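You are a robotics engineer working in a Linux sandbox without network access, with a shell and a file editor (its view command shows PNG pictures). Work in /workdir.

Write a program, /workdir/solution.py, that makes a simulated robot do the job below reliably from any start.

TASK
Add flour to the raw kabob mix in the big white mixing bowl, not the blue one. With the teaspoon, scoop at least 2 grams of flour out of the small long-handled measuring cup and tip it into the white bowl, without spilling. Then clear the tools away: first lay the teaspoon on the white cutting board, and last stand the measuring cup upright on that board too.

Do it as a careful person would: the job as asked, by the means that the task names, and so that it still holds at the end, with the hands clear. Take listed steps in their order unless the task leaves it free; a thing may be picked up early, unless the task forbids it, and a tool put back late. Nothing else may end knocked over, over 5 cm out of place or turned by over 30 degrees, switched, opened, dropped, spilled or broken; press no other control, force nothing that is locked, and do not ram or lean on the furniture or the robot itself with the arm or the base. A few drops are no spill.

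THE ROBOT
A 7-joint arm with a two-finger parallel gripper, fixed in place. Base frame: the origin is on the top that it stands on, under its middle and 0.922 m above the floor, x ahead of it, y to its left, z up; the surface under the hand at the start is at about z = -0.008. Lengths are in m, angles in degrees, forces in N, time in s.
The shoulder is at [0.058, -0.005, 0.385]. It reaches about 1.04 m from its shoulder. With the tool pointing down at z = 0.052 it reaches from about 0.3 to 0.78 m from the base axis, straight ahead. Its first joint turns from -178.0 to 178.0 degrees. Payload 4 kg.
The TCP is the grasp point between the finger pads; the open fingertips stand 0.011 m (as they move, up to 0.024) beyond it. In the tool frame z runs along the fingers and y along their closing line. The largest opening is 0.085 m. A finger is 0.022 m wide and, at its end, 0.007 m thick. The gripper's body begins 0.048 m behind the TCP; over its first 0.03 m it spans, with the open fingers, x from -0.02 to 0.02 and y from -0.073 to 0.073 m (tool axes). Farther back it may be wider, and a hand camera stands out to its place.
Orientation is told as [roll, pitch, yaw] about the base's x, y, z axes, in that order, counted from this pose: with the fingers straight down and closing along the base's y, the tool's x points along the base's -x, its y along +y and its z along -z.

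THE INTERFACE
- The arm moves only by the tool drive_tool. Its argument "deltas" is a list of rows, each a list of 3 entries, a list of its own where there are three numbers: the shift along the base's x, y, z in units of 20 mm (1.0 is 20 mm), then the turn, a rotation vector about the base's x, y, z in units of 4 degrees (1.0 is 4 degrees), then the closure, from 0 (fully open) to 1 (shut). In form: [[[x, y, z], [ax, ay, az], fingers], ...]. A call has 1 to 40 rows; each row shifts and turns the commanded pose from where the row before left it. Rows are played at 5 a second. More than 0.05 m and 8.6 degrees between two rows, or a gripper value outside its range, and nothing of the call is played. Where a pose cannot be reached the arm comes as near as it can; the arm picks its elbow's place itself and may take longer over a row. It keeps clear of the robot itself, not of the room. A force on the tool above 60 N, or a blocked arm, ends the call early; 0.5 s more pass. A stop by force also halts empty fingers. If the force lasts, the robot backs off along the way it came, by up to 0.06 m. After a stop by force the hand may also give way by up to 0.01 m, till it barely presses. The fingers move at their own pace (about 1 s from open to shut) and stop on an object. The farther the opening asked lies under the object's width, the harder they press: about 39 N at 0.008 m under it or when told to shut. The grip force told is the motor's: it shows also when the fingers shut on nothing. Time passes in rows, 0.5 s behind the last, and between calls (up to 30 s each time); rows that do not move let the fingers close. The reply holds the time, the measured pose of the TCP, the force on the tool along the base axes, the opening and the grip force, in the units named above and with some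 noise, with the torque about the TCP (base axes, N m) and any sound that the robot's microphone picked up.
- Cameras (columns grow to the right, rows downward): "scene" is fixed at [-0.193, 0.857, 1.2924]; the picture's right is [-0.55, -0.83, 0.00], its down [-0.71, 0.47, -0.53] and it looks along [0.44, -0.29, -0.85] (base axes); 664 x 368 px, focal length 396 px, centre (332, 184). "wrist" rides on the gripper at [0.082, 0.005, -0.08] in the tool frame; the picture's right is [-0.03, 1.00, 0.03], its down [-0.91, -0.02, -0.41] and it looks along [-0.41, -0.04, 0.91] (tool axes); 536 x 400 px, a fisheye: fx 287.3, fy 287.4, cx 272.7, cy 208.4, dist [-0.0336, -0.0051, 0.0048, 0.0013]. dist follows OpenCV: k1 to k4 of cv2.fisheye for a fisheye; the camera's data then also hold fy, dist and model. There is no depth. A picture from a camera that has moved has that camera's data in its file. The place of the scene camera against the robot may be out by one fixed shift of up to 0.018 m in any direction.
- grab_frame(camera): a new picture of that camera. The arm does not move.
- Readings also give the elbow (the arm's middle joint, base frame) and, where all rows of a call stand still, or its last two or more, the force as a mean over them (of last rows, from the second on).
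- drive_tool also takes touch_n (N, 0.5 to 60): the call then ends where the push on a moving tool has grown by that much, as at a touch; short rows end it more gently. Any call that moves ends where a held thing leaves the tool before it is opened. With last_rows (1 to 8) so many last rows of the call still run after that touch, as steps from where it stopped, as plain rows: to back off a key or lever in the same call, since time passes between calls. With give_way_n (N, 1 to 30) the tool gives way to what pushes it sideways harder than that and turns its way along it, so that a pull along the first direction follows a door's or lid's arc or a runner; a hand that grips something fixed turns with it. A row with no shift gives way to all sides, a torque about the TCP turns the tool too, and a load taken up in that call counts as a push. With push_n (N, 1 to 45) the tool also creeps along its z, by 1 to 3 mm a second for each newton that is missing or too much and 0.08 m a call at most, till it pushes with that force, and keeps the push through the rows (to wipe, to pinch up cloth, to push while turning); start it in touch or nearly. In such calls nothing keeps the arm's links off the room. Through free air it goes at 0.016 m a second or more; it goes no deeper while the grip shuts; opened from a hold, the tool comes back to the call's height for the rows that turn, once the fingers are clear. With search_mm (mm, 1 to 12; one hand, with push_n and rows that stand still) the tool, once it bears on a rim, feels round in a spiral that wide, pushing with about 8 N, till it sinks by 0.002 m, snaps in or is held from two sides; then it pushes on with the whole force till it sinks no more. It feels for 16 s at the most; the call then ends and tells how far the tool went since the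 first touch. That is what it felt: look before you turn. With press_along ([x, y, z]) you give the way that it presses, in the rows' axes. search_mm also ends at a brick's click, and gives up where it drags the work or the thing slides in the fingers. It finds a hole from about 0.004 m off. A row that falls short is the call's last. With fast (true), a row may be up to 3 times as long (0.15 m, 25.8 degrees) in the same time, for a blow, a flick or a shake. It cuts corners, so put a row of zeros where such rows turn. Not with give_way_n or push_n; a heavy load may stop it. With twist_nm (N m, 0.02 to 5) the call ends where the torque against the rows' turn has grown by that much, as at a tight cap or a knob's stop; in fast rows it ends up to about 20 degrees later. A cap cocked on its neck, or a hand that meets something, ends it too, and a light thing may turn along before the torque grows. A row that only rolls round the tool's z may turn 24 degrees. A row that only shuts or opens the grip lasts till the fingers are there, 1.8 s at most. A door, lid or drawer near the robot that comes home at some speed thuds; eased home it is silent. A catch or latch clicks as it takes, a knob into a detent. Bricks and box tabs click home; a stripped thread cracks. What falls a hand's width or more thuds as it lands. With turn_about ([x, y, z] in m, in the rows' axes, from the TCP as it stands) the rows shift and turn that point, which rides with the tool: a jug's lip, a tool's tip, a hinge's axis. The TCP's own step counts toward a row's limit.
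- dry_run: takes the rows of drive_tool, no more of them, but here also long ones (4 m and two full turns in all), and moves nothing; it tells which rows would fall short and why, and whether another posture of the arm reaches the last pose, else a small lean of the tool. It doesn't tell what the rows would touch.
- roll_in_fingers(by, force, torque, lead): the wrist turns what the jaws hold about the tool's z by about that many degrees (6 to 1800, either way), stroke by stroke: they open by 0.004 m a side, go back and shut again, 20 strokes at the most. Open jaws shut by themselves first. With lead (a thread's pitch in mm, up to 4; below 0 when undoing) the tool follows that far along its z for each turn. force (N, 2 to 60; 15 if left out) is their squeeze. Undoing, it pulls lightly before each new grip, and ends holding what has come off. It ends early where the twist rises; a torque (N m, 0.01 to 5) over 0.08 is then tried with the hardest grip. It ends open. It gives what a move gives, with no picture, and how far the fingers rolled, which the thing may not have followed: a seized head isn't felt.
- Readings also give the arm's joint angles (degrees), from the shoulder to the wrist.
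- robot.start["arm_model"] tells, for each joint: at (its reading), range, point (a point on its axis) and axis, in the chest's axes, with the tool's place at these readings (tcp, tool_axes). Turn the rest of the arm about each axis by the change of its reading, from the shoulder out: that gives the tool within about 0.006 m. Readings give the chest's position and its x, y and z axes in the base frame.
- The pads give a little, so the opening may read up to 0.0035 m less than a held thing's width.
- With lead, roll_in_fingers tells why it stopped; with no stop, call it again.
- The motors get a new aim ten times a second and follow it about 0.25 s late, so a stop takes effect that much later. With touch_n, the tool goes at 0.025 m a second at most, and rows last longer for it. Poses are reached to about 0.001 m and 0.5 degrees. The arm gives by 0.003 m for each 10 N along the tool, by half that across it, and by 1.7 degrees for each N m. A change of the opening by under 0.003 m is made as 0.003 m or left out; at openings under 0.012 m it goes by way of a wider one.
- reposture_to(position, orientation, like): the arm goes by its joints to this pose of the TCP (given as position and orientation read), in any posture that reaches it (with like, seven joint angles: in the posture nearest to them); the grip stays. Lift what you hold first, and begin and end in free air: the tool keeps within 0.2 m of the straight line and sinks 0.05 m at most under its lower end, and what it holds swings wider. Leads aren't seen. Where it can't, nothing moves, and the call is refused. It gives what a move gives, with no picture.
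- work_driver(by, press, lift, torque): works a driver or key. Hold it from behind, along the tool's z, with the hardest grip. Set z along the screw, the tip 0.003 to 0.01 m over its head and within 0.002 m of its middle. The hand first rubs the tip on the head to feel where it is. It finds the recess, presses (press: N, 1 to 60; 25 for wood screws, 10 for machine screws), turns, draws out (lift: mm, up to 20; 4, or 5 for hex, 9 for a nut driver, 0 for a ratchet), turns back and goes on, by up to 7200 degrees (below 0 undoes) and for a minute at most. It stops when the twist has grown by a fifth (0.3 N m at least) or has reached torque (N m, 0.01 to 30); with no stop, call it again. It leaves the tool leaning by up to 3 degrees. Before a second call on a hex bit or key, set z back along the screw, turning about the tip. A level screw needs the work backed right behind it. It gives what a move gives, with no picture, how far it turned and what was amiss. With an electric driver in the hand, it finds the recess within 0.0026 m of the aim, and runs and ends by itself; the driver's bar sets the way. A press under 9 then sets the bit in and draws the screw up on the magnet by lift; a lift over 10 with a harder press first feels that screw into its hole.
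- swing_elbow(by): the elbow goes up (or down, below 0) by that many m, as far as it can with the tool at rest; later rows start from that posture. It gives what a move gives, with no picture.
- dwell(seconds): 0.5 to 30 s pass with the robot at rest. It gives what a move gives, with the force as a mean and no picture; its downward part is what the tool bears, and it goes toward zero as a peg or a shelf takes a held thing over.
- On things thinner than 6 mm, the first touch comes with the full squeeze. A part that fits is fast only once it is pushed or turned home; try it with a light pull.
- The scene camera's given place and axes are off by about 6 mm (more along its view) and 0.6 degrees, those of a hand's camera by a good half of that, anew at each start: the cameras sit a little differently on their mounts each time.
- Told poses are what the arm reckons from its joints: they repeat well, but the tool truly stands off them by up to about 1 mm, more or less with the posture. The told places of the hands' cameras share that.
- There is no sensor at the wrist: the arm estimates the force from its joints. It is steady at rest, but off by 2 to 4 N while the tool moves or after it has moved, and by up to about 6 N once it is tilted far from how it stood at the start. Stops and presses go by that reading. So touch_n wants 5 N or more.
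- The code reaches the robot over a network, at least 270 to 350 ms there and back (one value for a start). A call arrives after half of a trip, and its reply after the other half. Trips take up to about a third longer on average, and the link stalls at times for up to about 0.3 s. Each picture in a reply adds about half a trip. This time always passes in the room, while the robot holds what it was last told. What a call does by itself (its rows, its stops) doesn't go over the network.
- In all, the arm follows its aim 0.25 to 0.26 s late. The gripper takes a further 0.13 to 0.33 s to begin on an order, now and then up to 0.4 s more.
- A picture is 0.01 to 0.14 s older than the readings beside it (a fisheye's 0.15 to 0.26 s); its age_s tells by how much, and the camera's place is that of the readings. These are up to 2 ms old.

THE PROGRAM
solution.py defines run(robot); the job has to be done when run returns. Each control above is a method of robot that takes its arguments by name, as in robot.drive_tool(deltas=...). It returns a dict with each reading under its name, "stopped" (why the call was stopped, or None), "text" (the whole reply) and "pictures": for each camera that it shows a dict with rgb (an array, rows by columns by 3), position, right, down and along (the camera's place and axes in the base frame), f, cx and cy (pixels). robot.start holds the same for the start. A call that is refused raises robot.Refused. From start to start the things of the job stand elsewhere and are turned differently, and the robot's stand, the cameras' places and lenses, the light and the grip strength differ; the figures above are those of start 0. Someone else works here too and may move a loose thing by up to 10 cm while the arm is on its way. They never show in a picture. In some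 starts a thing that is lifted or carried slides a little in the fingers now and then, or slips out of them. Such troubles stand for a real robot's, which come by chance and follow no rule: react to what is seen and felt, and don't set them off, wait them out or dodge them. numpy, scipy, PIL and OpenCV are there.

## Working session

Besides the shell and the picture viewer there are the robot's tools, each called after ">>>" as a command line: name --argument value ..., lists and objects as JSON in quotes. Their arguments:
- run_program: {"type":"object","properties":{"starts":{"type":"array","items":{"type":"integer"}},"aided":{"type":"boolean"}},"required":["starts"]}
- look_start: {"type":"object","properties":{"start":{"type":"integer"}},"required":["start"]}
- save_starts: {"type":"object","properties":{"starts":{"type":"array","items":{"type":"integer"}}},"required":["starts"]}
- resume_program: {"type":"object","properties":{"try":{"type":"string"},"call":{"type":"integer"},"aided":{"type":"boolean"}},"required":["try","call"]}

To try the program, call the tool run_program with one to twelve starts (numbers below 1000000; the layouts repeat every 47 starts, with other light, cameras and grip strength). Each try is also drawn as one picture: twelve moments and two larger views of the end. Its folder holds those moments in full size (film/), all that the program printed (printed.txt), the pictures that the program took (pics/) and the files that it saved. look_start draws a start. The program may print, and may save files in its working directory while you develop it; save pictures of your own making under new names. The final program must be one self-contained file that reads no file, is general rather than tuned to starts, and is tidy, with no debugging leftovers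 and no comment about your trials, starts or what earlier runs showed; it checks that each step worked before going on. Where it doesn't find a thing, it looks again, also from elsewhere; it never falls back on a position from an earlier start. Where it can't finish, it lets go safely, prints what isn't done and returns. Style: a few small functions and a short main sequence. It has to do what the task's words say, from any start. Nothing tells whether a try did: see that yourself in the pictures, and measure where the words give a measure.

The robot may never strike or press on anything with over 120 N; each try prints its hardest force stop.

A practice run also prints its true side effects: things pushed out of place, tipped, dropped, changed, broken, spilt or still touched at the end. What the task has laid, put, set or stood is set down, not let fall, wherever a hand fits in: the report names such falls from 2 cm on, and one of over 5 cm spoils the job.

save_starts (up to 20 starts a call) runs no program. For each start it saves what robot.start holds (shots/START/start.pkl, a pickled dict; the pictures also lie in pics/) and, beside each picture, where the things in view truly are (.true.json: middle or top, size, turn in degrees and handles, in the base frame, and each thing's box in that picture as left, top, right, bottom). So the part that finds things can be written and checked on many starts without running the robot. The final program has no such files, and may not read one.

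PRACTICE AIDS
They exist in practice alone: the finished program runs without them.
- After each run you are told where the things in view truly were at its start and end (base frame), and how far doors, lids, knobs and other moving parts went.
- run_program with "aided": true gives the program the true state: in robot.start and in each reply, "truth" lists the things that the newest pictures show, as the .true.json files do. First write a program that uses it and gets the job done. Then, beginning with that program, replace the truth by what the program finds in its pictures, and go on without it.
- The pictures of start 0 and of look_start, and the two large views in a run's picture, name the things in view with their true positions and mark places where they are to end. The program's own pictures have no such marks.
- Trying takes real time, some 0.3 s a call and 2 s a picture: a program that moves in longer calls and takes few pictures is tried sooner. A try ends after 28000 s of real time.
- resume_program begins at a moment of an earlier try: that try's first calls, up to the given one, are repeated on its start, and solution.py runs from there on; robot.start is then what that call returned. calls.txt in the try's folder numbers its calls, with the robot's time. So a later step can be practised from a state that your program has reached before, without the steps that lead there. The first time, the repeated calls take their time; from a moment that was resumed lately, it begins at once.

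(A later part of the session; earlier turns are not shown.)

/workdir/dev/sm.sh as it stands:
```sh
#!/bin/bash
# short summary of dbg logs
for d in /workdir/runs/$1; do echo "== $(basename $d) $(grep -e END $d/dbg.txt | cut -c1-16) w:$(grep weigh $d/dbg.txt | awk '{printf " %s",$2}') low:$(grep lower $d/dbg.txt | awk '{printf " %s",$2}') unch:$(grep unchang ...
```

```bash
cd /workdir/dev; ./sm.sh '013*' | uniq | cut -c1-200 | awk '/^==/{n=0} n++<24'; grep -e hold -e weigh -e 'best scoop' ../runs/013_start13/dbg.txt | grep -v '^#'
```

```text
== 013_start1 END 91.9 0.0 w: low: 0.8 unch: z: -0.0096 -0.01
   #7 pinch_spoon/reach_for/insist     check teaspoon False [-0.01] ([-89.0, 1.8, 0.4], 0.9, 0.016)
   #7 pinch_spoon/reach_for/insist Trouble: the teaspoon is not where it was
   #9 take_spoon/sight/look_at     check teaspoon False [0.01] ([-89.0, 1.8, 0.4], 0.9, 0.016)
   #14 pinch_spoon/lift/insist Trouble: the hand has no room
   #14 pinch_spoon/lift/insist Not done: adding the flour, laying the teaspoon on the board, standing the cup on the board
== 013_start13 END 909.5 0.0650 w: 0.0 0.0 0.04 0.0 0.02 0.0 0.0 0.0 0.0 0.0 low: 1.1 1.1 -0.0 1.0 unch: z: -0.0023 -0.002
   #8 pinch_spoon/lift/insist     STOPPED drive_tool stopped in row 4: the held thing left the tool; the commanded pose is now the measured one [44.3, 31.1, 0.8, 116.2, -1.4, 27.8, 6.0]
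   #8 pinch_spoon/lift/insist Trouble: stopped in row 4: the held thing left the tool; the commanded pose is now the measured one
   #10 take_spoon/sight/look_at     check teaspoon False [0.05] ([32.6, 6.7, 153.1], 5.9, -0.0)
   #54 add_flour/pour Trouble: the spoon brings up too little
   #60 add_flour/sight/look_at     check measuring cup False [0.06] ([-3.9, -14.3, -0.3], 21.1, 0.003)
   #63 sight/seek/look_at     spot measuring cup False [0.18 0.14 0.13] ([-3.9, -14.3, -0.3], 21.1, 0.003)
   #63 sight/seek/look_at     !!! OVERRIDE
   #76 add_flour/pour Trouble: the fingers are empty
   #78 take_spoon/sight/look_at     check teaspoon False [0.15] ([-9.2, -9.9, 104.2], 1.6, -0.001)
   #82 pinch_spoon/reach_for/insist     check teaspoon False [0.12] ([7.9, -2.8, -44.3], -0.8, -0.001)
   #82 pinch_spoon/reach_for/insist     !!! OVERRIDE
   #82 pinch_spoon/reach_for/insist Trouble: no surface was felt
   #85 pinch_spoon/reach_for/insist     check teaspoon False [0.06] ([-1.6, 0.1, -2.0], 0.8, 0.0)
   #85 pinch_spoon/reach_for/insist     !!! OVERRIDE
   #85 pinch_spoon/reach_for/insist Trouble: no surface was felt
   #88 pinch_spoon/reach_for/insist     check teaspoon False [0.03] ([-1.4, -0.0, 0.0], 0.6, 0.0)
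   #88 pinch_spoon/reach_for/insist     !!! OVERRIDE
   #88 pinch_spoon/reach_for/insist Trouble: no surface was felt
   #88 pinch_spoon/reach_for/insist Not done: adding the flour, laying the teaspoon on the board, standing the cup on the board
== 013_start18 END 292.4 4.0234 w: 2.92 1.1 low: -1.1 0.5 0.6 unch: 0.96 0.97 z: 0.0012 -0.001
   #7 pinch_spoon/reach_for/insist     check teaspoon False [0.03] ([-34.3, -49.5, 5.2], -1.0, 0.019)
   #7 pinch_spoon/reach_for/insist Trouble: the teaspoon is not where it was
   #9 take_spoon/sight/look_at     check teaspoon False [-0.02] ([-34.3, -49.5, 5.2], -1.0, 0.019)
== 013_start2 END 162.1 3.7277 w: 3.73 low: 1.9 0.3 unch: 0.96 z: -0.0104 -0.008
   #5 survey/scan/look_at     spot white bowl False [0.18 0.18 0.13] None
   #5 survey/scan/look_at     !!! OVERRIDE
   #20 stand_cup/sight/look_at   File "solution.py", line 854, in run
   #20 stand_cup/sight/look_at   File "solution.py", line 777, in run
   #20 stand_cup/sight/look_at   File "solution.py", line 752, in stand_cup
   #20 stand_cup/sight/look_at   File "solution.py", line 740, in plan_cup
   #20 stand_cup/sight/look_at   File "solution.py", line 262, in depth
   #20 stand_cup/sight/look_at   File "solution.py", line 122, in sample
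== 013_start27 END 49.3 0.0 w: low: unch: z:
   #0 survey/scan/look_at     STOPPED reposture_to the arm was blocked; the commanded pose is now the measured one [47.3, 32.9, -1.6, 93.7, -21.3, 52.2, 77.6]
   #0 survey/scan/look_at Trouble: the arm was blocked; the commanded pose is now the measured one
   #2 survey/scan/look_at     STOPPED reposture_to the arm was blocked (forearm on something outside); the commanded pose is now the measured one [47.5, 32.9, -1.4, 93.6, -20.8, 52.2, 77.2]
   #2 survey/scan/look_at Trouble: the arm was blocked (forearm on something outside); the commanded pose is now the measured one
   #4 survey/scan/look_at     STOPPED reposture_to the arm was blocked (forearm on something outside); the commanded pose is now the measured one [47.4, 32.9, -1.6, 93.6, -20.5, 51.8, 76.5]
   #4 survey/scan/look_at Trouble: the arm was blocked (forearm on something outside); the commanded pose is now the measured one
   #6 survey/scan/look_at     STOPPED reposture_to the force on the tool passed its limit at 79 N (the readings are from after the stop); the commanded pose is now the measured one [47.1, 32.9, -1
   #6 survey/scan/look_at Trouble: the force on the tool passed its limit at 79 N (the readings are from after the stop); the commanded pose is now the measured one
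   #8 survey/scan/look_at     STOPPED reposture_to the arm was blocked; the commanded pose is now the measured one [47.2, 32.8, -1.7, 93.7, -20.4, 51.9, 76.7]
   #8 survey/scan/look_at Trouble: the arm was blocked; the commanded pose is now the measured one
   #10 survey/scan/look_at     STOPPED reposture_to the arm was blocked (forearm on something outside); the commanded pose is now the measured one [47.0, 33.0, -2.3, 92.9, -22.1, 54.5, 79.8]
   #10 survey/scan/look_at Trouble: the arm was blocked (forearm on something outside); the commanded pose is now the measured one
   #10 survey/scan/look_at Not done: finding the things, adding the flour, laying the teaspoon on the board, standing the cup on the board
== 013_start33 END 159.1 3.6622 w: 3.66 low: -1.2 3.6 unch: 0.95 z: -0.0027 -0.004
   #5 survey/scan/look_at     !!! OVERRIDE
   #9 add_flour/sight/look_at     REFUSED reposture_to it found no way there; nothing moved
   #20 stand_cup/sight/look_at   File "solution.py", line 854, in run
   #20 stand_cup/sight/look_at   File "solution.py", line 777, in run
   #20 stand_cup/sight/look_at   File "solution.py", line 752, in stand_cup
   #20 stand_cup/sight/look_at   File "solution.py", line 740, in plan_cup
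   #20 stand_cup/sight/look_at   File "solution.py", line 262, in depth
   #20 stand_cup/sight/look_at   File "solution.py", line 122, in sample
    best scoop room 7 [[-45.0, 38.0, -48.0], [32.0, 61.0, -153.0]]
    hold [0.26] [0.  1.5 1.8] [-2.6 -0.1 -1.8] [1.1 3.2 0.4] 2.8
    weigh 0.0
    best scoop room 9 [[-41.0, 42.0, -54.0], [30.0, 64.0, -150.0]]
    hold [0.05] [0.  1.5 1.8] [-2.6 -0.1 -1.8] [1.2 6.  1.9] 38.1
    weigh 0.0
    best scoop room 10 [[-40.0, 42.0, -54.0], [30.0, 65.0, -150.0]]
    hold [0.05] [0.  1.5 1.8] [-2.6 -0.1 -1.8] [2.3 5.3 2.3] 38.0
    weigh 0.04
    best scoop room 10 [[-40.0, 42.0, -55.0], [30.0, 65.0, -150.0]]
    hold [0.07] [0.  1.5 1.8] [-2.6 -0.1 -1.8] [6.9 5.1 1.6] 38.9
    weigh 0.0
    best scoop room 10 [[-35.0, 47.0, -51.0], [36.0, 58.0, -149.0]]
    hold [0.08] [0.  1.5 1.8] [-2.6 -0.1 -1.8] [8.9 4.8 2.1] 38.9
    weigh 0.02
    best scoop room 11 [[-40.0, 43.0, -56.0], [30.0, 66.0, -149.0]]
    hold [0.1] [0.  1.5 1.8] [-2.6 -0.1 -1.8] [8.1 5.2 6.9] 38.2
    weigh 0.0
    best scoop room 9 [[-45.0, 38.0, -59.0], [25.0, 72.0, -150.0]]
    hold [0.03] [0.  1.5 1.8] [-2.6 -0.1 -1.8] [10.   4.3  3.7] 38.9
    weigh 0.0
    best scoop room 9 [[-45.0, 38.0, -59.0], [25.0, 72.0, -150.0]]
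    hold [0.06] [0.  1.5 1.8] [-2.6 -0.1 -1.8] [11.3  5.5  5.9] 38.8
    weigh 0.0
    best scoop room 9 [[-46.0, 38.0, -58.0], [25.0, 72.0, -150.0]]
    hold [0.1] [0.  1.5 1.8] [-2.6 -0.1 -1.8] [12.1  5.2  5.8] 39.0
    weigh 0.0
    best scoop room 7 [[-46.0, 38.0, -58.0], [25.0, 71.0, -151.0]]
    hold [0.03] [0.  1.5 1.8] [-2.6 -0.1 -1.8] [13.6  5.1 17.3] 38.0
    weigh 0.0
    best scoop room 3 [[-40.0, 42.0, -54.0], [30.0, 65.0, -150.0]]
    hold [0.05] [0.  1.5 1.8] [-2.6 -0.1 -1.8] [12.   6.1 34. ] 37.0
```

```bash
cd /workdir && ls dev runs && cat dev/mk.sh && cat dev/p1.py dev/p2.py
```

```text
dev:
aid1.py
aid2.py
dbg.txt
harness.py
k.py
lib0.py
lib1.py
m.png
mk.sh
mo.py
mont.py
off.py
p1.py
p2.py
p3.py
p4.py
q32.pkl
s27.png
sc0.png
sc1.png
sc2.png
se.py
sm.sh
t1.py
t2.py
t3.py
t4.py
t5.py
t6.py
t7.py
t8.py
tab.py
tb.py
vis.py
wr0.png
x1.py

runs:
004_start0
005_start32
006_start32
007_start32
008_start13
008_start2
008_start27
008_start33
009_start13
009_start2
009_start27
009_start3
009_start33
009_start5
010_start3
010_start7
011_start7
012_start7
013_start1
013_start13
013_start18
013_start2
013_start27
013_start33
#!/bin/bash
# mk.sh final | dev | override [extra.py]
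cd /workdir/dev
cat p1.py p2.py p3.py p4.py > ../solution.py
if [ "$1" != final ]; then cat harness.py >> ../solution.py; echo "OVERRIDE = $([ $1 = override ] && echo True || echo False)" >> ../solution.py; [ -n "$2" ] && cat $2 >> ../solution.py; fi
python3 -c "exec(open('/workdir/solution.py').read())" && wc -l ../solution.py
"""Spoons flour from the measuring cup into the white bowl, then puts the teaspoon and the cup on the cutting board.

Frames are 4 x 4 arrays, or whole arrays of them where many ways are weighed at once. Lengths are in m, angles in degrees.
The hand's x points to its camera and its z to the wrist. The spoon's x points to its tip, the cup's along its handle.
The board's x points to the work space beside it and its y away from the robot.
"""
from itertools import product

import cv2
import numpy as np
from numpy.linalg import inv, norm
from scipy import ndimage
from scipy.optimize import least_squares
from scipy.spatial.transform import Rotation


class Trouble(Exception):
    """A step did not work."""


# ---------------------------------------------------------------- geometry

UP = np.array([0.0, 0.0, 1.0])


def wrap(angle):
    return (angle + 180) % 360 - 180


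def unit(angle):
    return np.array([np.cos(np.radians(angle)), np.sin(np.radians(angle)), 0.0])


def bearing(vectors):
    return np.degrees(np.arctan2(vectors[..., 1], vectors[..., 0]))


def frame(x=0, y=0, z=0, heading=0, pitch=0, roll=0):
    numbers = np.stack(np.broadcast_arrays(x, y, z, heading, pitch, roll), -1)
    rows = numbers.reshape(-1, 6)
    frames = np.tile(np.eye(4), (len(rows), 1, 1))
    frames[:, :3, :3] = Rotation.from_euler("ZYX", rows[:, 3:], degrees=True).as_matrix()
    frames[:, :3, 3] = rows[:, :3]
    return frames.reshape(*numbers.shape[:-1], 4, 4)


def apply(frames, points):
    return np.asarray(points) @ frames[..., :3, :3].swapaxes(-1, -2) + frames[..., None, :3, 3]


def choices(*ranges):
    """Every combination of the values, as one column for each range."""
    return np.array(list(product(*ranges)), float).T[..., None]


def grid(base, xs, ys, step):
    x, y = np.meshgrid(np.arange(*xs, step), np.arange(*ys, step))
    return apply(base, np.dstack([x, y, 0 * x]))


# ---------------------------------------------------------------- sight

def both_sides(corners, count):
    """Evenly spaced points along a line of corners (mm) on a thing's right, and along its mirror image."""
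    corners = np.array(corners) / 1000
    along = np.r_[0, np.cumsum(norm(np.diff(corners, axis=0), axis=1))]
    side = np.array([np.interp(np.linspace(0, along[-1], count), along, c) for c in corners.T]).T
    return [side, side[::-1] * [1, -1, 1]]


def rim(radius, height, count):
    return both_sides([radius * unit(angle) + height * UP for angle in range(-176, 0, 4)], count)


SPOON = (both_sides([[25, -3.5, 12], [28, -7.5, 11.5], [33, -11.2, 11], [39, -13.4, 11], [46, -14, 11], [54, -13.1, 11],
                     [61, -10.6, 11], [66, -7.4, 11], [69.3, -3.5, 11], [70, -0.5, 11]], 22)
         + both_sides([[-70, -1, 2], [-68, -3, 2], [-64, -4.4, 2], [-50, -4.4, 2], [-30, -3.7, 5.5], [-10, -2.8, 10],
                       [10, -2, 13.5], [20, -2, 13]], 28))
CUP = rim(34.5, 43, 24) + both_sides([[40, -8.5, 43], [96, -10.5, 43], [102, -8, 43], [105, -3, 43]], 16)
BOWL = rim(126, 114, 40)


class View:
    """One picture, with its camera's place and the part of it that the hand and its load leave clear."""

    def __init__(self, picture, mount=np.eye(4), hidden=()):
        self.picture, self.rgb, self.edge_maps = picture, np.float32(picture["rgb"]), {}
        self.told = frame(*picture["position"])
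        self.told[:3, :3] = np.array([picture[axis] for axis in ("right", "down", "along")]).T
        self.camera = self.told @ mount
        height, width, _ = self.rgb.shape
        self.clear = np.pad(np.ones((height - 6, width - 6), np.float32), 3)
        if picture.get("model") == "fisheye":
            self.clear *= cv2.circle(0 * self.clear, (width // 2, height // 2), width // 2, 1, -1)
        for corners in hidden:
            cv2.fillConvexPoly(self.clear, cv2.convexHull(np.int32(self.project(corners))), 0)

    def project(self, points):
        local, lens = apply(inv(self.camera), points), self.picture
        off = np.hypot(local[..., :1], local[..., 1:2]) + 1e-9
        angle = np.minimum(np.arctan2(off, local[..., 2:]), 1.5)
        bent = angle * np.polyval([*lens["dist"][::-1], 1], angle ** 2) if lens.get("model") == "fisheye" else np.tan(angle)
        return np.float32(local[..., :2] / off * bent * [lens["f"], lens.get("fy", lens["f"])] + [lens["cx"], lens["cy"]])

    def edges(self, blur):
        """Edge directions as vectors at twice their angle, so that light on dark counts like dark on light."""
        if blur not in self.edge_maps:
            shade = cv2.GaussianBlur(np.log(self.rgb + 15), (0, 0), blur)
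            edges = ((cv2.Scharr(shade, -1, 1, 0) + 1j * cv2.Scharr(shade, -1, 0, 1)) ** 2).sum(-1)
            edges /= abs(edges) + 2 * np.median(abs(edges)) + 1e-9
            edges = np.dstack([edges.real, edges.imag])
            self.edge_maps[blur] = cv2.GaussianBlur(edges, (0, 0), blur) - cv2.GaussianBlur(edges, (0, 0), 12 * blur)
        return self.edge_maps[blur]

    def colours(self, points):
        """The colours at a grid of points, and which of the points are in sight."""
        pixels = self.project(points)
        return sample(self.rgb, pixels), sample(self.clear, pixels) > 0.5


def sample(image, pixels):
    return cv2.remap(image, pixels, None, cv2.INTER_LINEAR)


def support(views, points, directions, blur):
    """How well the views show edges through the points along the directions, and which points any of them sees."""
    total = count = 0
    for view in views:
        pixels = view.project(points)
        way = (view.project(points + 0.002 * directions) - pixels) @ [1, 1j]
        seen = sample(view.clear, pixels)
        total = total - seen * (sample(view.edges(blur), pixels) @ [1, 1j] * np.exp(-2j * np.angle(way))).real
        count = count + seen
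    return total / np.maximum(count, min(len(views), 2.5)), count > 0


def verdict(parts):
    """One score from those of an outline's parts: the weakest counts as much as all together."""
    return (np.min(parts, 0) + np.mean(parts, 0)) / 2


def search(views, shape, zone, headings, blur):
    """The likeliest frames of an outline in a level zone (frame, x range, y range)."""
    base, step, layer = zone[0], 0.002 * blur, 0.004
    places, points = grid(*zone, step), np.concatenate(shape)
    heights = points[0, 2] + np.round((points[:, 2] - points[0, 2]) / layer) * layer
    slopes = np.concatenate([bearing(np.gradient(part, axis=0)) for part in shape])
    pad, (rows, columns, _) = int(norm(points, axis=1).max() / step) + 2, places.shape
    fields = {z: [np.pad(np.float32(support(views, places + z * UP, base[:3, :3] @ unit(angle), blur)[0]), pad)
                  for angle in (0, 45)] for z in set(heights)}
    scores = []
    for heading in headings:
        cells = np.round(apply(frame(heading=heading), points) / step).astype(int) + pad
        votes = (sum(float(share) * field[j:j + rows, i:i + columns] for share, field in zip(unit(2 * (slope + heading)), fields[z]))
                 for (i, j, _), z, slope in zip(cells, heights, slopes))
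        scores.append(verdict([sum(next(votes) for _ in part) / len(part) for part in shape]))
    best, turn = np.max(scores, 0), bearing(base[:, 0]) + np.array(headings)[np.argmax(scores, 0)]
    peaks = map(tuple, np.argwhere(best == ndimage.maximum_filter(best, int(0.02 / step))))
    return [frame(*places[peak], turn[peak]) for peak in sorted(peaks, key=lambda peak: -best[peak])[:5]]


def fit(views, shape, start, size, spread, blurs):
    """Shifts, turns and scales an outline (seven spreads, in its own axes) onto edges. Returns score, frame and size."""
    random, middle, cover = np.random.default_rng(0), np.zeros(7), np.eye(7)
    for blur in np.repeat(blurs, 12 // len(blurs)):
        trials = np.r_[[middle], random.multivariate_normal(middle, cover, 400)]
        *numbers, growth = (trials * spread).T
        frames, sizes, parts = start @ frame(*numbers), size + growth, []
        for part in shape:
            ahead = np.gradient(part, axis=0)
            ahead = apply(frames, ahead / norm(ahead, axis=1, keepdims=True)) - frames[:, None, :3, 3]
            votes, seen = support(views, apply(frames, part * sizes[:, None, None]), ahead, blur)
            parts.append(votes.sum(1) / np.maximum(seen.sum(1), 0.4 * len(part)))
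        scores = verdict(parts)
        elite = np.argsort(0.004 * (trials ** 2).sum(1) - scores)[:25]
        middle, cover = trials[elite].mean(0), 0.8 * np.cov(trials[elite].T) + 0.2 * cover
    return scores[elite[0]], frames[elite[0]], sizes[elite[0]]


def find_board(views, zone):
    """The frame of the pale rectangle that carries green and red vegetables, or None."""
    step = 0.006
    points = grid(*zone, step)
    colours, seen = map(np.array, zip(*(view.colours(points) for view in views)))
    rgb = np.float32((colours * seen[..., None]).sum(0) / np.maximum(seen.sum(0), 1)[..., None])
    red, green, blue = np.moveaxis(rgb + 10, -1, 0)
    greens = np.float32((green > 1.1 * red) & (green > 1.8 * blue))
    reds = np.float32((red > 2.6 * green) & (red > 130))
    pale = np.maximum(np.clip((rgb.min(-1) - 50) / 50, 0, 1), np.maximum(greens, reds))
    food = np.minimum(cv2.blur(greens, (41, 41)) / 0.05, 1) * np.minimum(cv2.blur(reds, (61, 61)) / 0.005, 1)
    best, board = 0.15, None
    for heading in range(0, 180, 2):
        local = abs(grid(frame(heading=-heading), (-0.3, 0.301), (-0.3, 0.301), step))
        beyond = (local[..., :2] - [0.206, 0.165]).max(-1)
        inner, outer = (beyond < 0) & (beyond > -0.05), (beyond > 0) & (beyond < 0.04)
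        score = cv2.filter2D(pale, -1, inner / inner.sum() - outer / outer.sum()) * food
        if score.max() > best:
            best, board = score.max(), frame(*points.reshape(-1, 3)[score.argmax()], bearing(zone[0][:, 0]) + heading)
    if board is not None and inv(board)[1, 3] > 0:
        board = board @ frame(heading=180)
    return board


def calibrate(views, points):
    """How the hand's camera sits on its mount, and the counter's height, from the counter's grain at a grid of points."""
    sift, found, pairs = cv2.SIFT_create(2500, contrastThreshold=0.01), [], []
    for view in views:
        rgb, seen = view.colours(points)
        keys, marks = sift.detectAndCompute(np.uint8(rgb.mean(-1)), np.uint8(seen))
        if len(keys) < 20:
            continue
        places = points[0, 0] + np.array([key.pt for key in keys]) @ (points[[0, 1], [1, 0]] - points[0, 0])
        for other, other_places, other_marks in found:
            matches = cv2.BFMatcher(crossCheck=True).match(marks, other_marks)
            both = np.array([(places[match.queryIdx], other_places[match.trainIdx]) for match in matches])
            both = both[norm(both[:, 0] - both[:, 1], axis=1) < 0.025]
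            pairs.append([(v, apply(inv(v.told), both[:, i])) for i, v in enumerate((view, other))])
        found.append((view, places, marks))
    if sum(len(pair[0][1]) for pair in pairs) < 50:
        raise Trouble("too little of the counter is seen")

    def land(view, rays, guess):
        camera = view.told @ frame(*guess[:3] / 1000, *guess[3:6] / 10)
        rays = rays @ camera[:3, :3].T
        return 1000 * (camera[:2, 3] + rays[:, :2] * (guess[6] / 1000 - camera[2, 3]) / rays[:, 2:])

    def misfit(guess):
        return np.concatenate([(land(*a, guess) - land(*b, guess)).ravel() for a, b in pairs] + [guess[:6] / 100] * 2000)

    guess = np.zeros(7)
    for tolerance in (4, 0.5):
        guess = least_squares(misfit, guess, loss="cauchy", f_scale=tolerance).x
    return frame(*guess[:3] / 1000, *guess[3:6] / 10), guess[6] / 1000


def plain(view, points):
    """Which points of a 2 mm grid the view shows, and which of them look pale and smooth."""
    rgb, seen = view.colours(points)
    seen = ndimage.binary_erosion(seen, iterations=3, border_value=1)
    shade = cv2.GaussianBlur(np.log(rgb + 15), (0, 0), 0.8)
    rough = cv2.morphologyEx(shade, cv2.MORPH_GRADIENT, np.ones((3, 3))).max(-1)
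    return seen, seen & (rough < 0.2) & (shade[..., 2] > np.percentile(shade[..., 2], 90) - 0.9)


class Board:
    """The bare part of the cutting board's top, as the views show it."""
    STEP, HALF = 0.002, np.array([0.26, 0.2])

    def __init__(self, top, views):
        self.top, self.points = top, grid(top, *zip(-self.HALF, self.HALF), self.STEP)
        seen, smooth = map(np.array, zip(*(plain(view, self.points) for view in views)))
        patches, count = ndimage.label(ndimage.binary_opening(seen.any(0) & (smooth == seen).all(0), iterations=5))
        if not count:
            raise Trouble("no bare board is to be seen")
        self.bare = patches == np.bincount(patches[patches > 0]).argmax()
        self.open = self.bare.copy()
        self.open[:np.argmax(self.bare.sum(1) > 0.1 / self.STEP) + 8] = True

    def depth(self, area, points):
        """How far the points lie inside an area: the bare one, or the open one, which goes on past the front edge."""
        inside = (ndimage.distance_transform_edt(area) - ndimage.distance_transform_edt(~area)) * self.STEP
        return sample(np.float32(inside), np.float32((apply(inv(self.top), points)[..., :2] + self.HALF) / self.STEP))

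    def is_unchanged(self, view):
        seen, smooth = plain(view, self.points)
        return (smooth & self.bare).sum() >= 0.7 * (seen & self.bare).sum()


def weigh(full, empty):
    """Grams of flour in the pale heap that one picture of the spoon's bowl (0.5 mm a pixel) shows and the other does not."""
    red, green, blue = np.moveaxis(full + 5, -1, 0)
    pale = (green > 0.65 * red) & (blue > 0.45 * red)
    white = np.percentile(green * pale, 93)
    changed = cv2.GaussianBlur(abs(full - empty).mean(-1), (0, 0), 4) > 0.12 * white
    area = ndimage.binary_opening(pale & changed & (green > 0.7 * white), iterations=4).sum() / 4
    return 3.4 * (area / 640) ** 1.5
```

```bash
cd /workdir && cat dev/p3.py
```

```text
# ---------------------------------------------------------------- motion

OPEN = 0.085
CRUISE = 0.21
# Balls (x, y, z, radius) that enclose the hand and its camera.
HAND = np.array([[0, 0, 0.02, 0.025], [0, 0.04, 0.06, 0.03], [0, -0.04, 0.06, 0.03], [0, 0, 0.11, 0.045],
                 [0.08, 0, 0.09, 0.03], [0.02, 0, 0.17, 0.07], [0, 0, 0.24, 0.05], [0, 0, 0.31, 0.06]])


class Arm:
    """Moves the hand within the arm's limits, clear of the furniture and of the things that stand about."""

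    def __init__(self, robot):
        model = robot.start["arm_model"]
        joints = np.array([*model["point"][1::2], model["tcp"]])
        self.links = norm(np.diff(joints, axis=0), axis=1)
        self.shoulder = joints[0] + robot.start["chest position"]
        self.robot, self.reading, self.closure = robot, robot.start, 0.0
        self.aim, self.counter, self.obstacles = self.hand, None, []

    @property
    def hand(self):
        roll, pitch, yaw = self.reading["orientation"]
        return frame(*self.reading["position"], yaw + 180, -pitch, -roll)

    @property
    def gap(self):
        return self.reading["finger_gap"]

    def outward(self, place):
        return bearing(place[:3, 3] - self.shoulder)

    def wrist(self, hands):
        """The wrist's place and the hand's angles, with the heading counted the way the last joint can turn."""
        place = hands[..., :3, 3] + hands[..., :3, 2] * self.links[2]
        out = bearing(place - self.shoulder)
        angles = [out + wrap(bearing(hands[..., 0]) - out), -np.degrees(np.arcsin(hands[..., 2, 0])), bearing(hands[..., 2, 2:0:-1])]
        return np.concatenate([place, np.stack(angles, -1)], -1)

    def between(self, first, last, count):
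        way = np.linspace(self.wrist(first), self.wrist(last), count + 1, axis=-2)[..., 1:, :]
        return frame(*np.moveaxis(way, -1, 0)) @ frame(z=-self.links[2])

    def posture(self, hands):
        """The seven joint angles with the elbow up, and the wrist's distance from the shoulder."""
        upper, fore, _ = self.links
        wrist = self.wrist(hands)[..., :3] - self.shoulder
        span, swing = norm(wrist, axis=-1), bearing(wrist)
        elbow = np.arccos(np.clip((span ** 2 - upper ** 2 - fore ** 2) / (2 * upper * fore), -1, 1))
        lift = np.degrees(np.arccos(wrist[..., 2] / span) - np.arctan2(fore * np.sin(elbow), upper + fore * np.cos(elbow)))
        rest = inv(frame(heading=swing, pitch=lift + np.degrees(elbow))) @ hands @ frame(pitch=180)
        roll = wrap(2 * bearing(rest[..., 2])) / 2
        rest = frame(heading=-roll) @ rest
        bend, twist = bearing(rest[..., [2, 0], 2]), bearing(rest[..., 1, [1, 0]])
        return np.array([swing, lift, 0 * span, np.degrees(elbow), -roll, bend, -twist]), span

    def room(self, hands):
        """The least margin that each hand frame leaves, with a degree of joint travel counted as some mm."""
        joints, span = self.posture(hands)
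        twist = np.maximum(abs(joints[6]), abs(self.wrist(hands)[..., 3] - joints[0]))
        margins = [self.links[:2].sum() - 0.004 - span, span - 0.27, (114 - abs(joints[5])) * 0.003, (160 - twist) * 0.001]
        balls = apply(hands, HAND[:, :3])
        along, back, height = np.moveaxis(apply(inv(self.counter), balls), -1, 0)
        cupboards, sill = np.maximum(0.09 - back, 0.47 - height), 0.85 - along
        gaps = [height, cupboards, sill]
        for point in (point for thing in self.obstacles if thing.at is not None for point in thing.points()[::2]):
            gaps.append(norm(np.maximum(balls - point, [-9, -9, 0]), axis=-1))
        return np.min(margins + [(gap - HAND[:, 3]).min(-1) for gap in gaps], 0)

    def best(self, ways, cost):
        """The index of the way (a row of hand frames) that is cheap, has room and keeps the wrist off its straight position."""
        room = self.room(ways).min(1) if len(ways) else np.zeros(1)
        if room.max() <= 0:
            raise Trouble("the hand has no room")
        cost = np.ravel(cost) - np.minimum(room, 0.025) + 0.0003 * np.maximum(10 - self.posture(ways)[0][5].min(1), 0)
        return np.argmin(np.where(room > 0, cost, np.inf))

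    def rows(self, way):
        turns = Rotation.from_matrix(way[1:, :3, :3] @ way[:-1, :3, :3].swapaxes(1, 2)).as_rotvec(degrees=True)
        return [[(shift / 0.02).tolist(), (turn / 4).tolist(), self.closure] for shift, turn in zip(np.diff(way[:, :3, 3], axis=0), turns)]

    def drive(self, *hands, shift=0.03, turn=6, **touch):
        """Goes through the hand frames in steps of that size. Returns whether a touch that was asked for ended it."""
        way = [self.aim]
        for hand in hands:
            angle = abs(self.wrist(hand) - self.wrist(way[-1]))[3:].sum()
            way += list(self.between(way[-1], hand, int(max(norm(hand[:3, 3] - way[-1][:3, 3]) / shift, angle / turn)) + 1))
        for first in range(0, len(way) - 1, 40):
            part = np.array(way[first:first + 41])
            self.reading, self.aim = self.robot.drive_tool(deltas=self.rows(part), **touch), part[-1]
            stopped = self.reading["stopped"]
            if stopped or norm(self.hand[:3, 3] - self.aim[:3, 3]) > 0.006 or abs(self.hand - self.aim).max() > 0.06:
                self.aim = self.hand
                if touch and stopped and "force" in stopped:
                    return True
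                raise Trouble(stopped or "the arm fell short")
        return False

    def aloft(self, hand):
        """The hand frame lifted over all that stands on the counter, and drawn in as far as reach and cupboards need."""
        inward, = choices(np.arange(0, 0.25, 0.01))
        share, (x, y, _) = np.linspace(0.25, 1, 4), -unit(self.outward(hand))
        ways = frame(inward * x * share, inward * y * share, max(self.counter[2, 3] + CRUISE - hand[2, 3], 0) * share) @ hand
        return ways[np.argmax(np.minimum(self.room(ways), 0.015).sum(1) - 0.05 * inward[:, 0]), -1]

    def rise(self):
        if self.aim[2, 3] < self.counter[2, 3] + CRUISE - 0.02:
            self.drive(self.aloft(self.aim))

    def travel(self, hand):
        """Goes up, across into the elbow-up posture, and down to the hand frame."""
        self.rise()
        above = self.aloft(hand)
        heading, pitch, roll = self.wrist(above)[3:].tolist()
        try:
            self.reading = self.robot.reposture_to(position=above[:3, 3].tolist(), orientation=[-roll, -pitch, wrap(heading + 180)],
                                                   like=self.posture(above)[0].tolist())
        except self.robot.Refused:
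            self.drive(above)
        else:
            self.aim = self.hand if self.reading["stopped"] else above
            if self.reading["stopped"]:
                raise Trouble(self.reading["stopped"])
        if not np.allclose(above, hand):
            self.drive(hand)

    def lower(self, hand):
        """Goes down till it feels the surface. Returns how far over the hand frame that was."""
        for _ in range(3):
            if not self.drive(frame(z=-0.012) @ hand, shift=0.002, touch_n=7):
                raise Trouble("no surface was felt")
            if self.hand[2, 3] < hand[2, 3] + 0.004:
                break
        return self.hand[2, 3] - hand[2, 3]

    def grip(self, opening):
        self.closure = 1 - min(opening / OPEN, 1)
        self.reading = self.robot.drive_tool(deltas=[[[0, 0, 0], [0, 0, 0], self.closure]] * 2)

    def outline(self):
        """Corner points of the fingertips and of the links behind them."""
        half = self.gap / 2
        tip = [(half - 0.002, -0.025), (half + 0.01, -0.025), (half - 0.002, 0.02), (half + 0.016, 0.02)]
        links = [(half - 0.004, 0.012), (half + 0.02, 0.012), (0, 0.05), (0.078, 0.055), (0, 0.09), (0.078, 0.09)]
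        return [apply(self.hand, [[x, side * y, z] for x in (-width, width) for y, z in corners])
                for side in (1, -1) for width, corners in ((0.013, tip), (0.021, links))]
```

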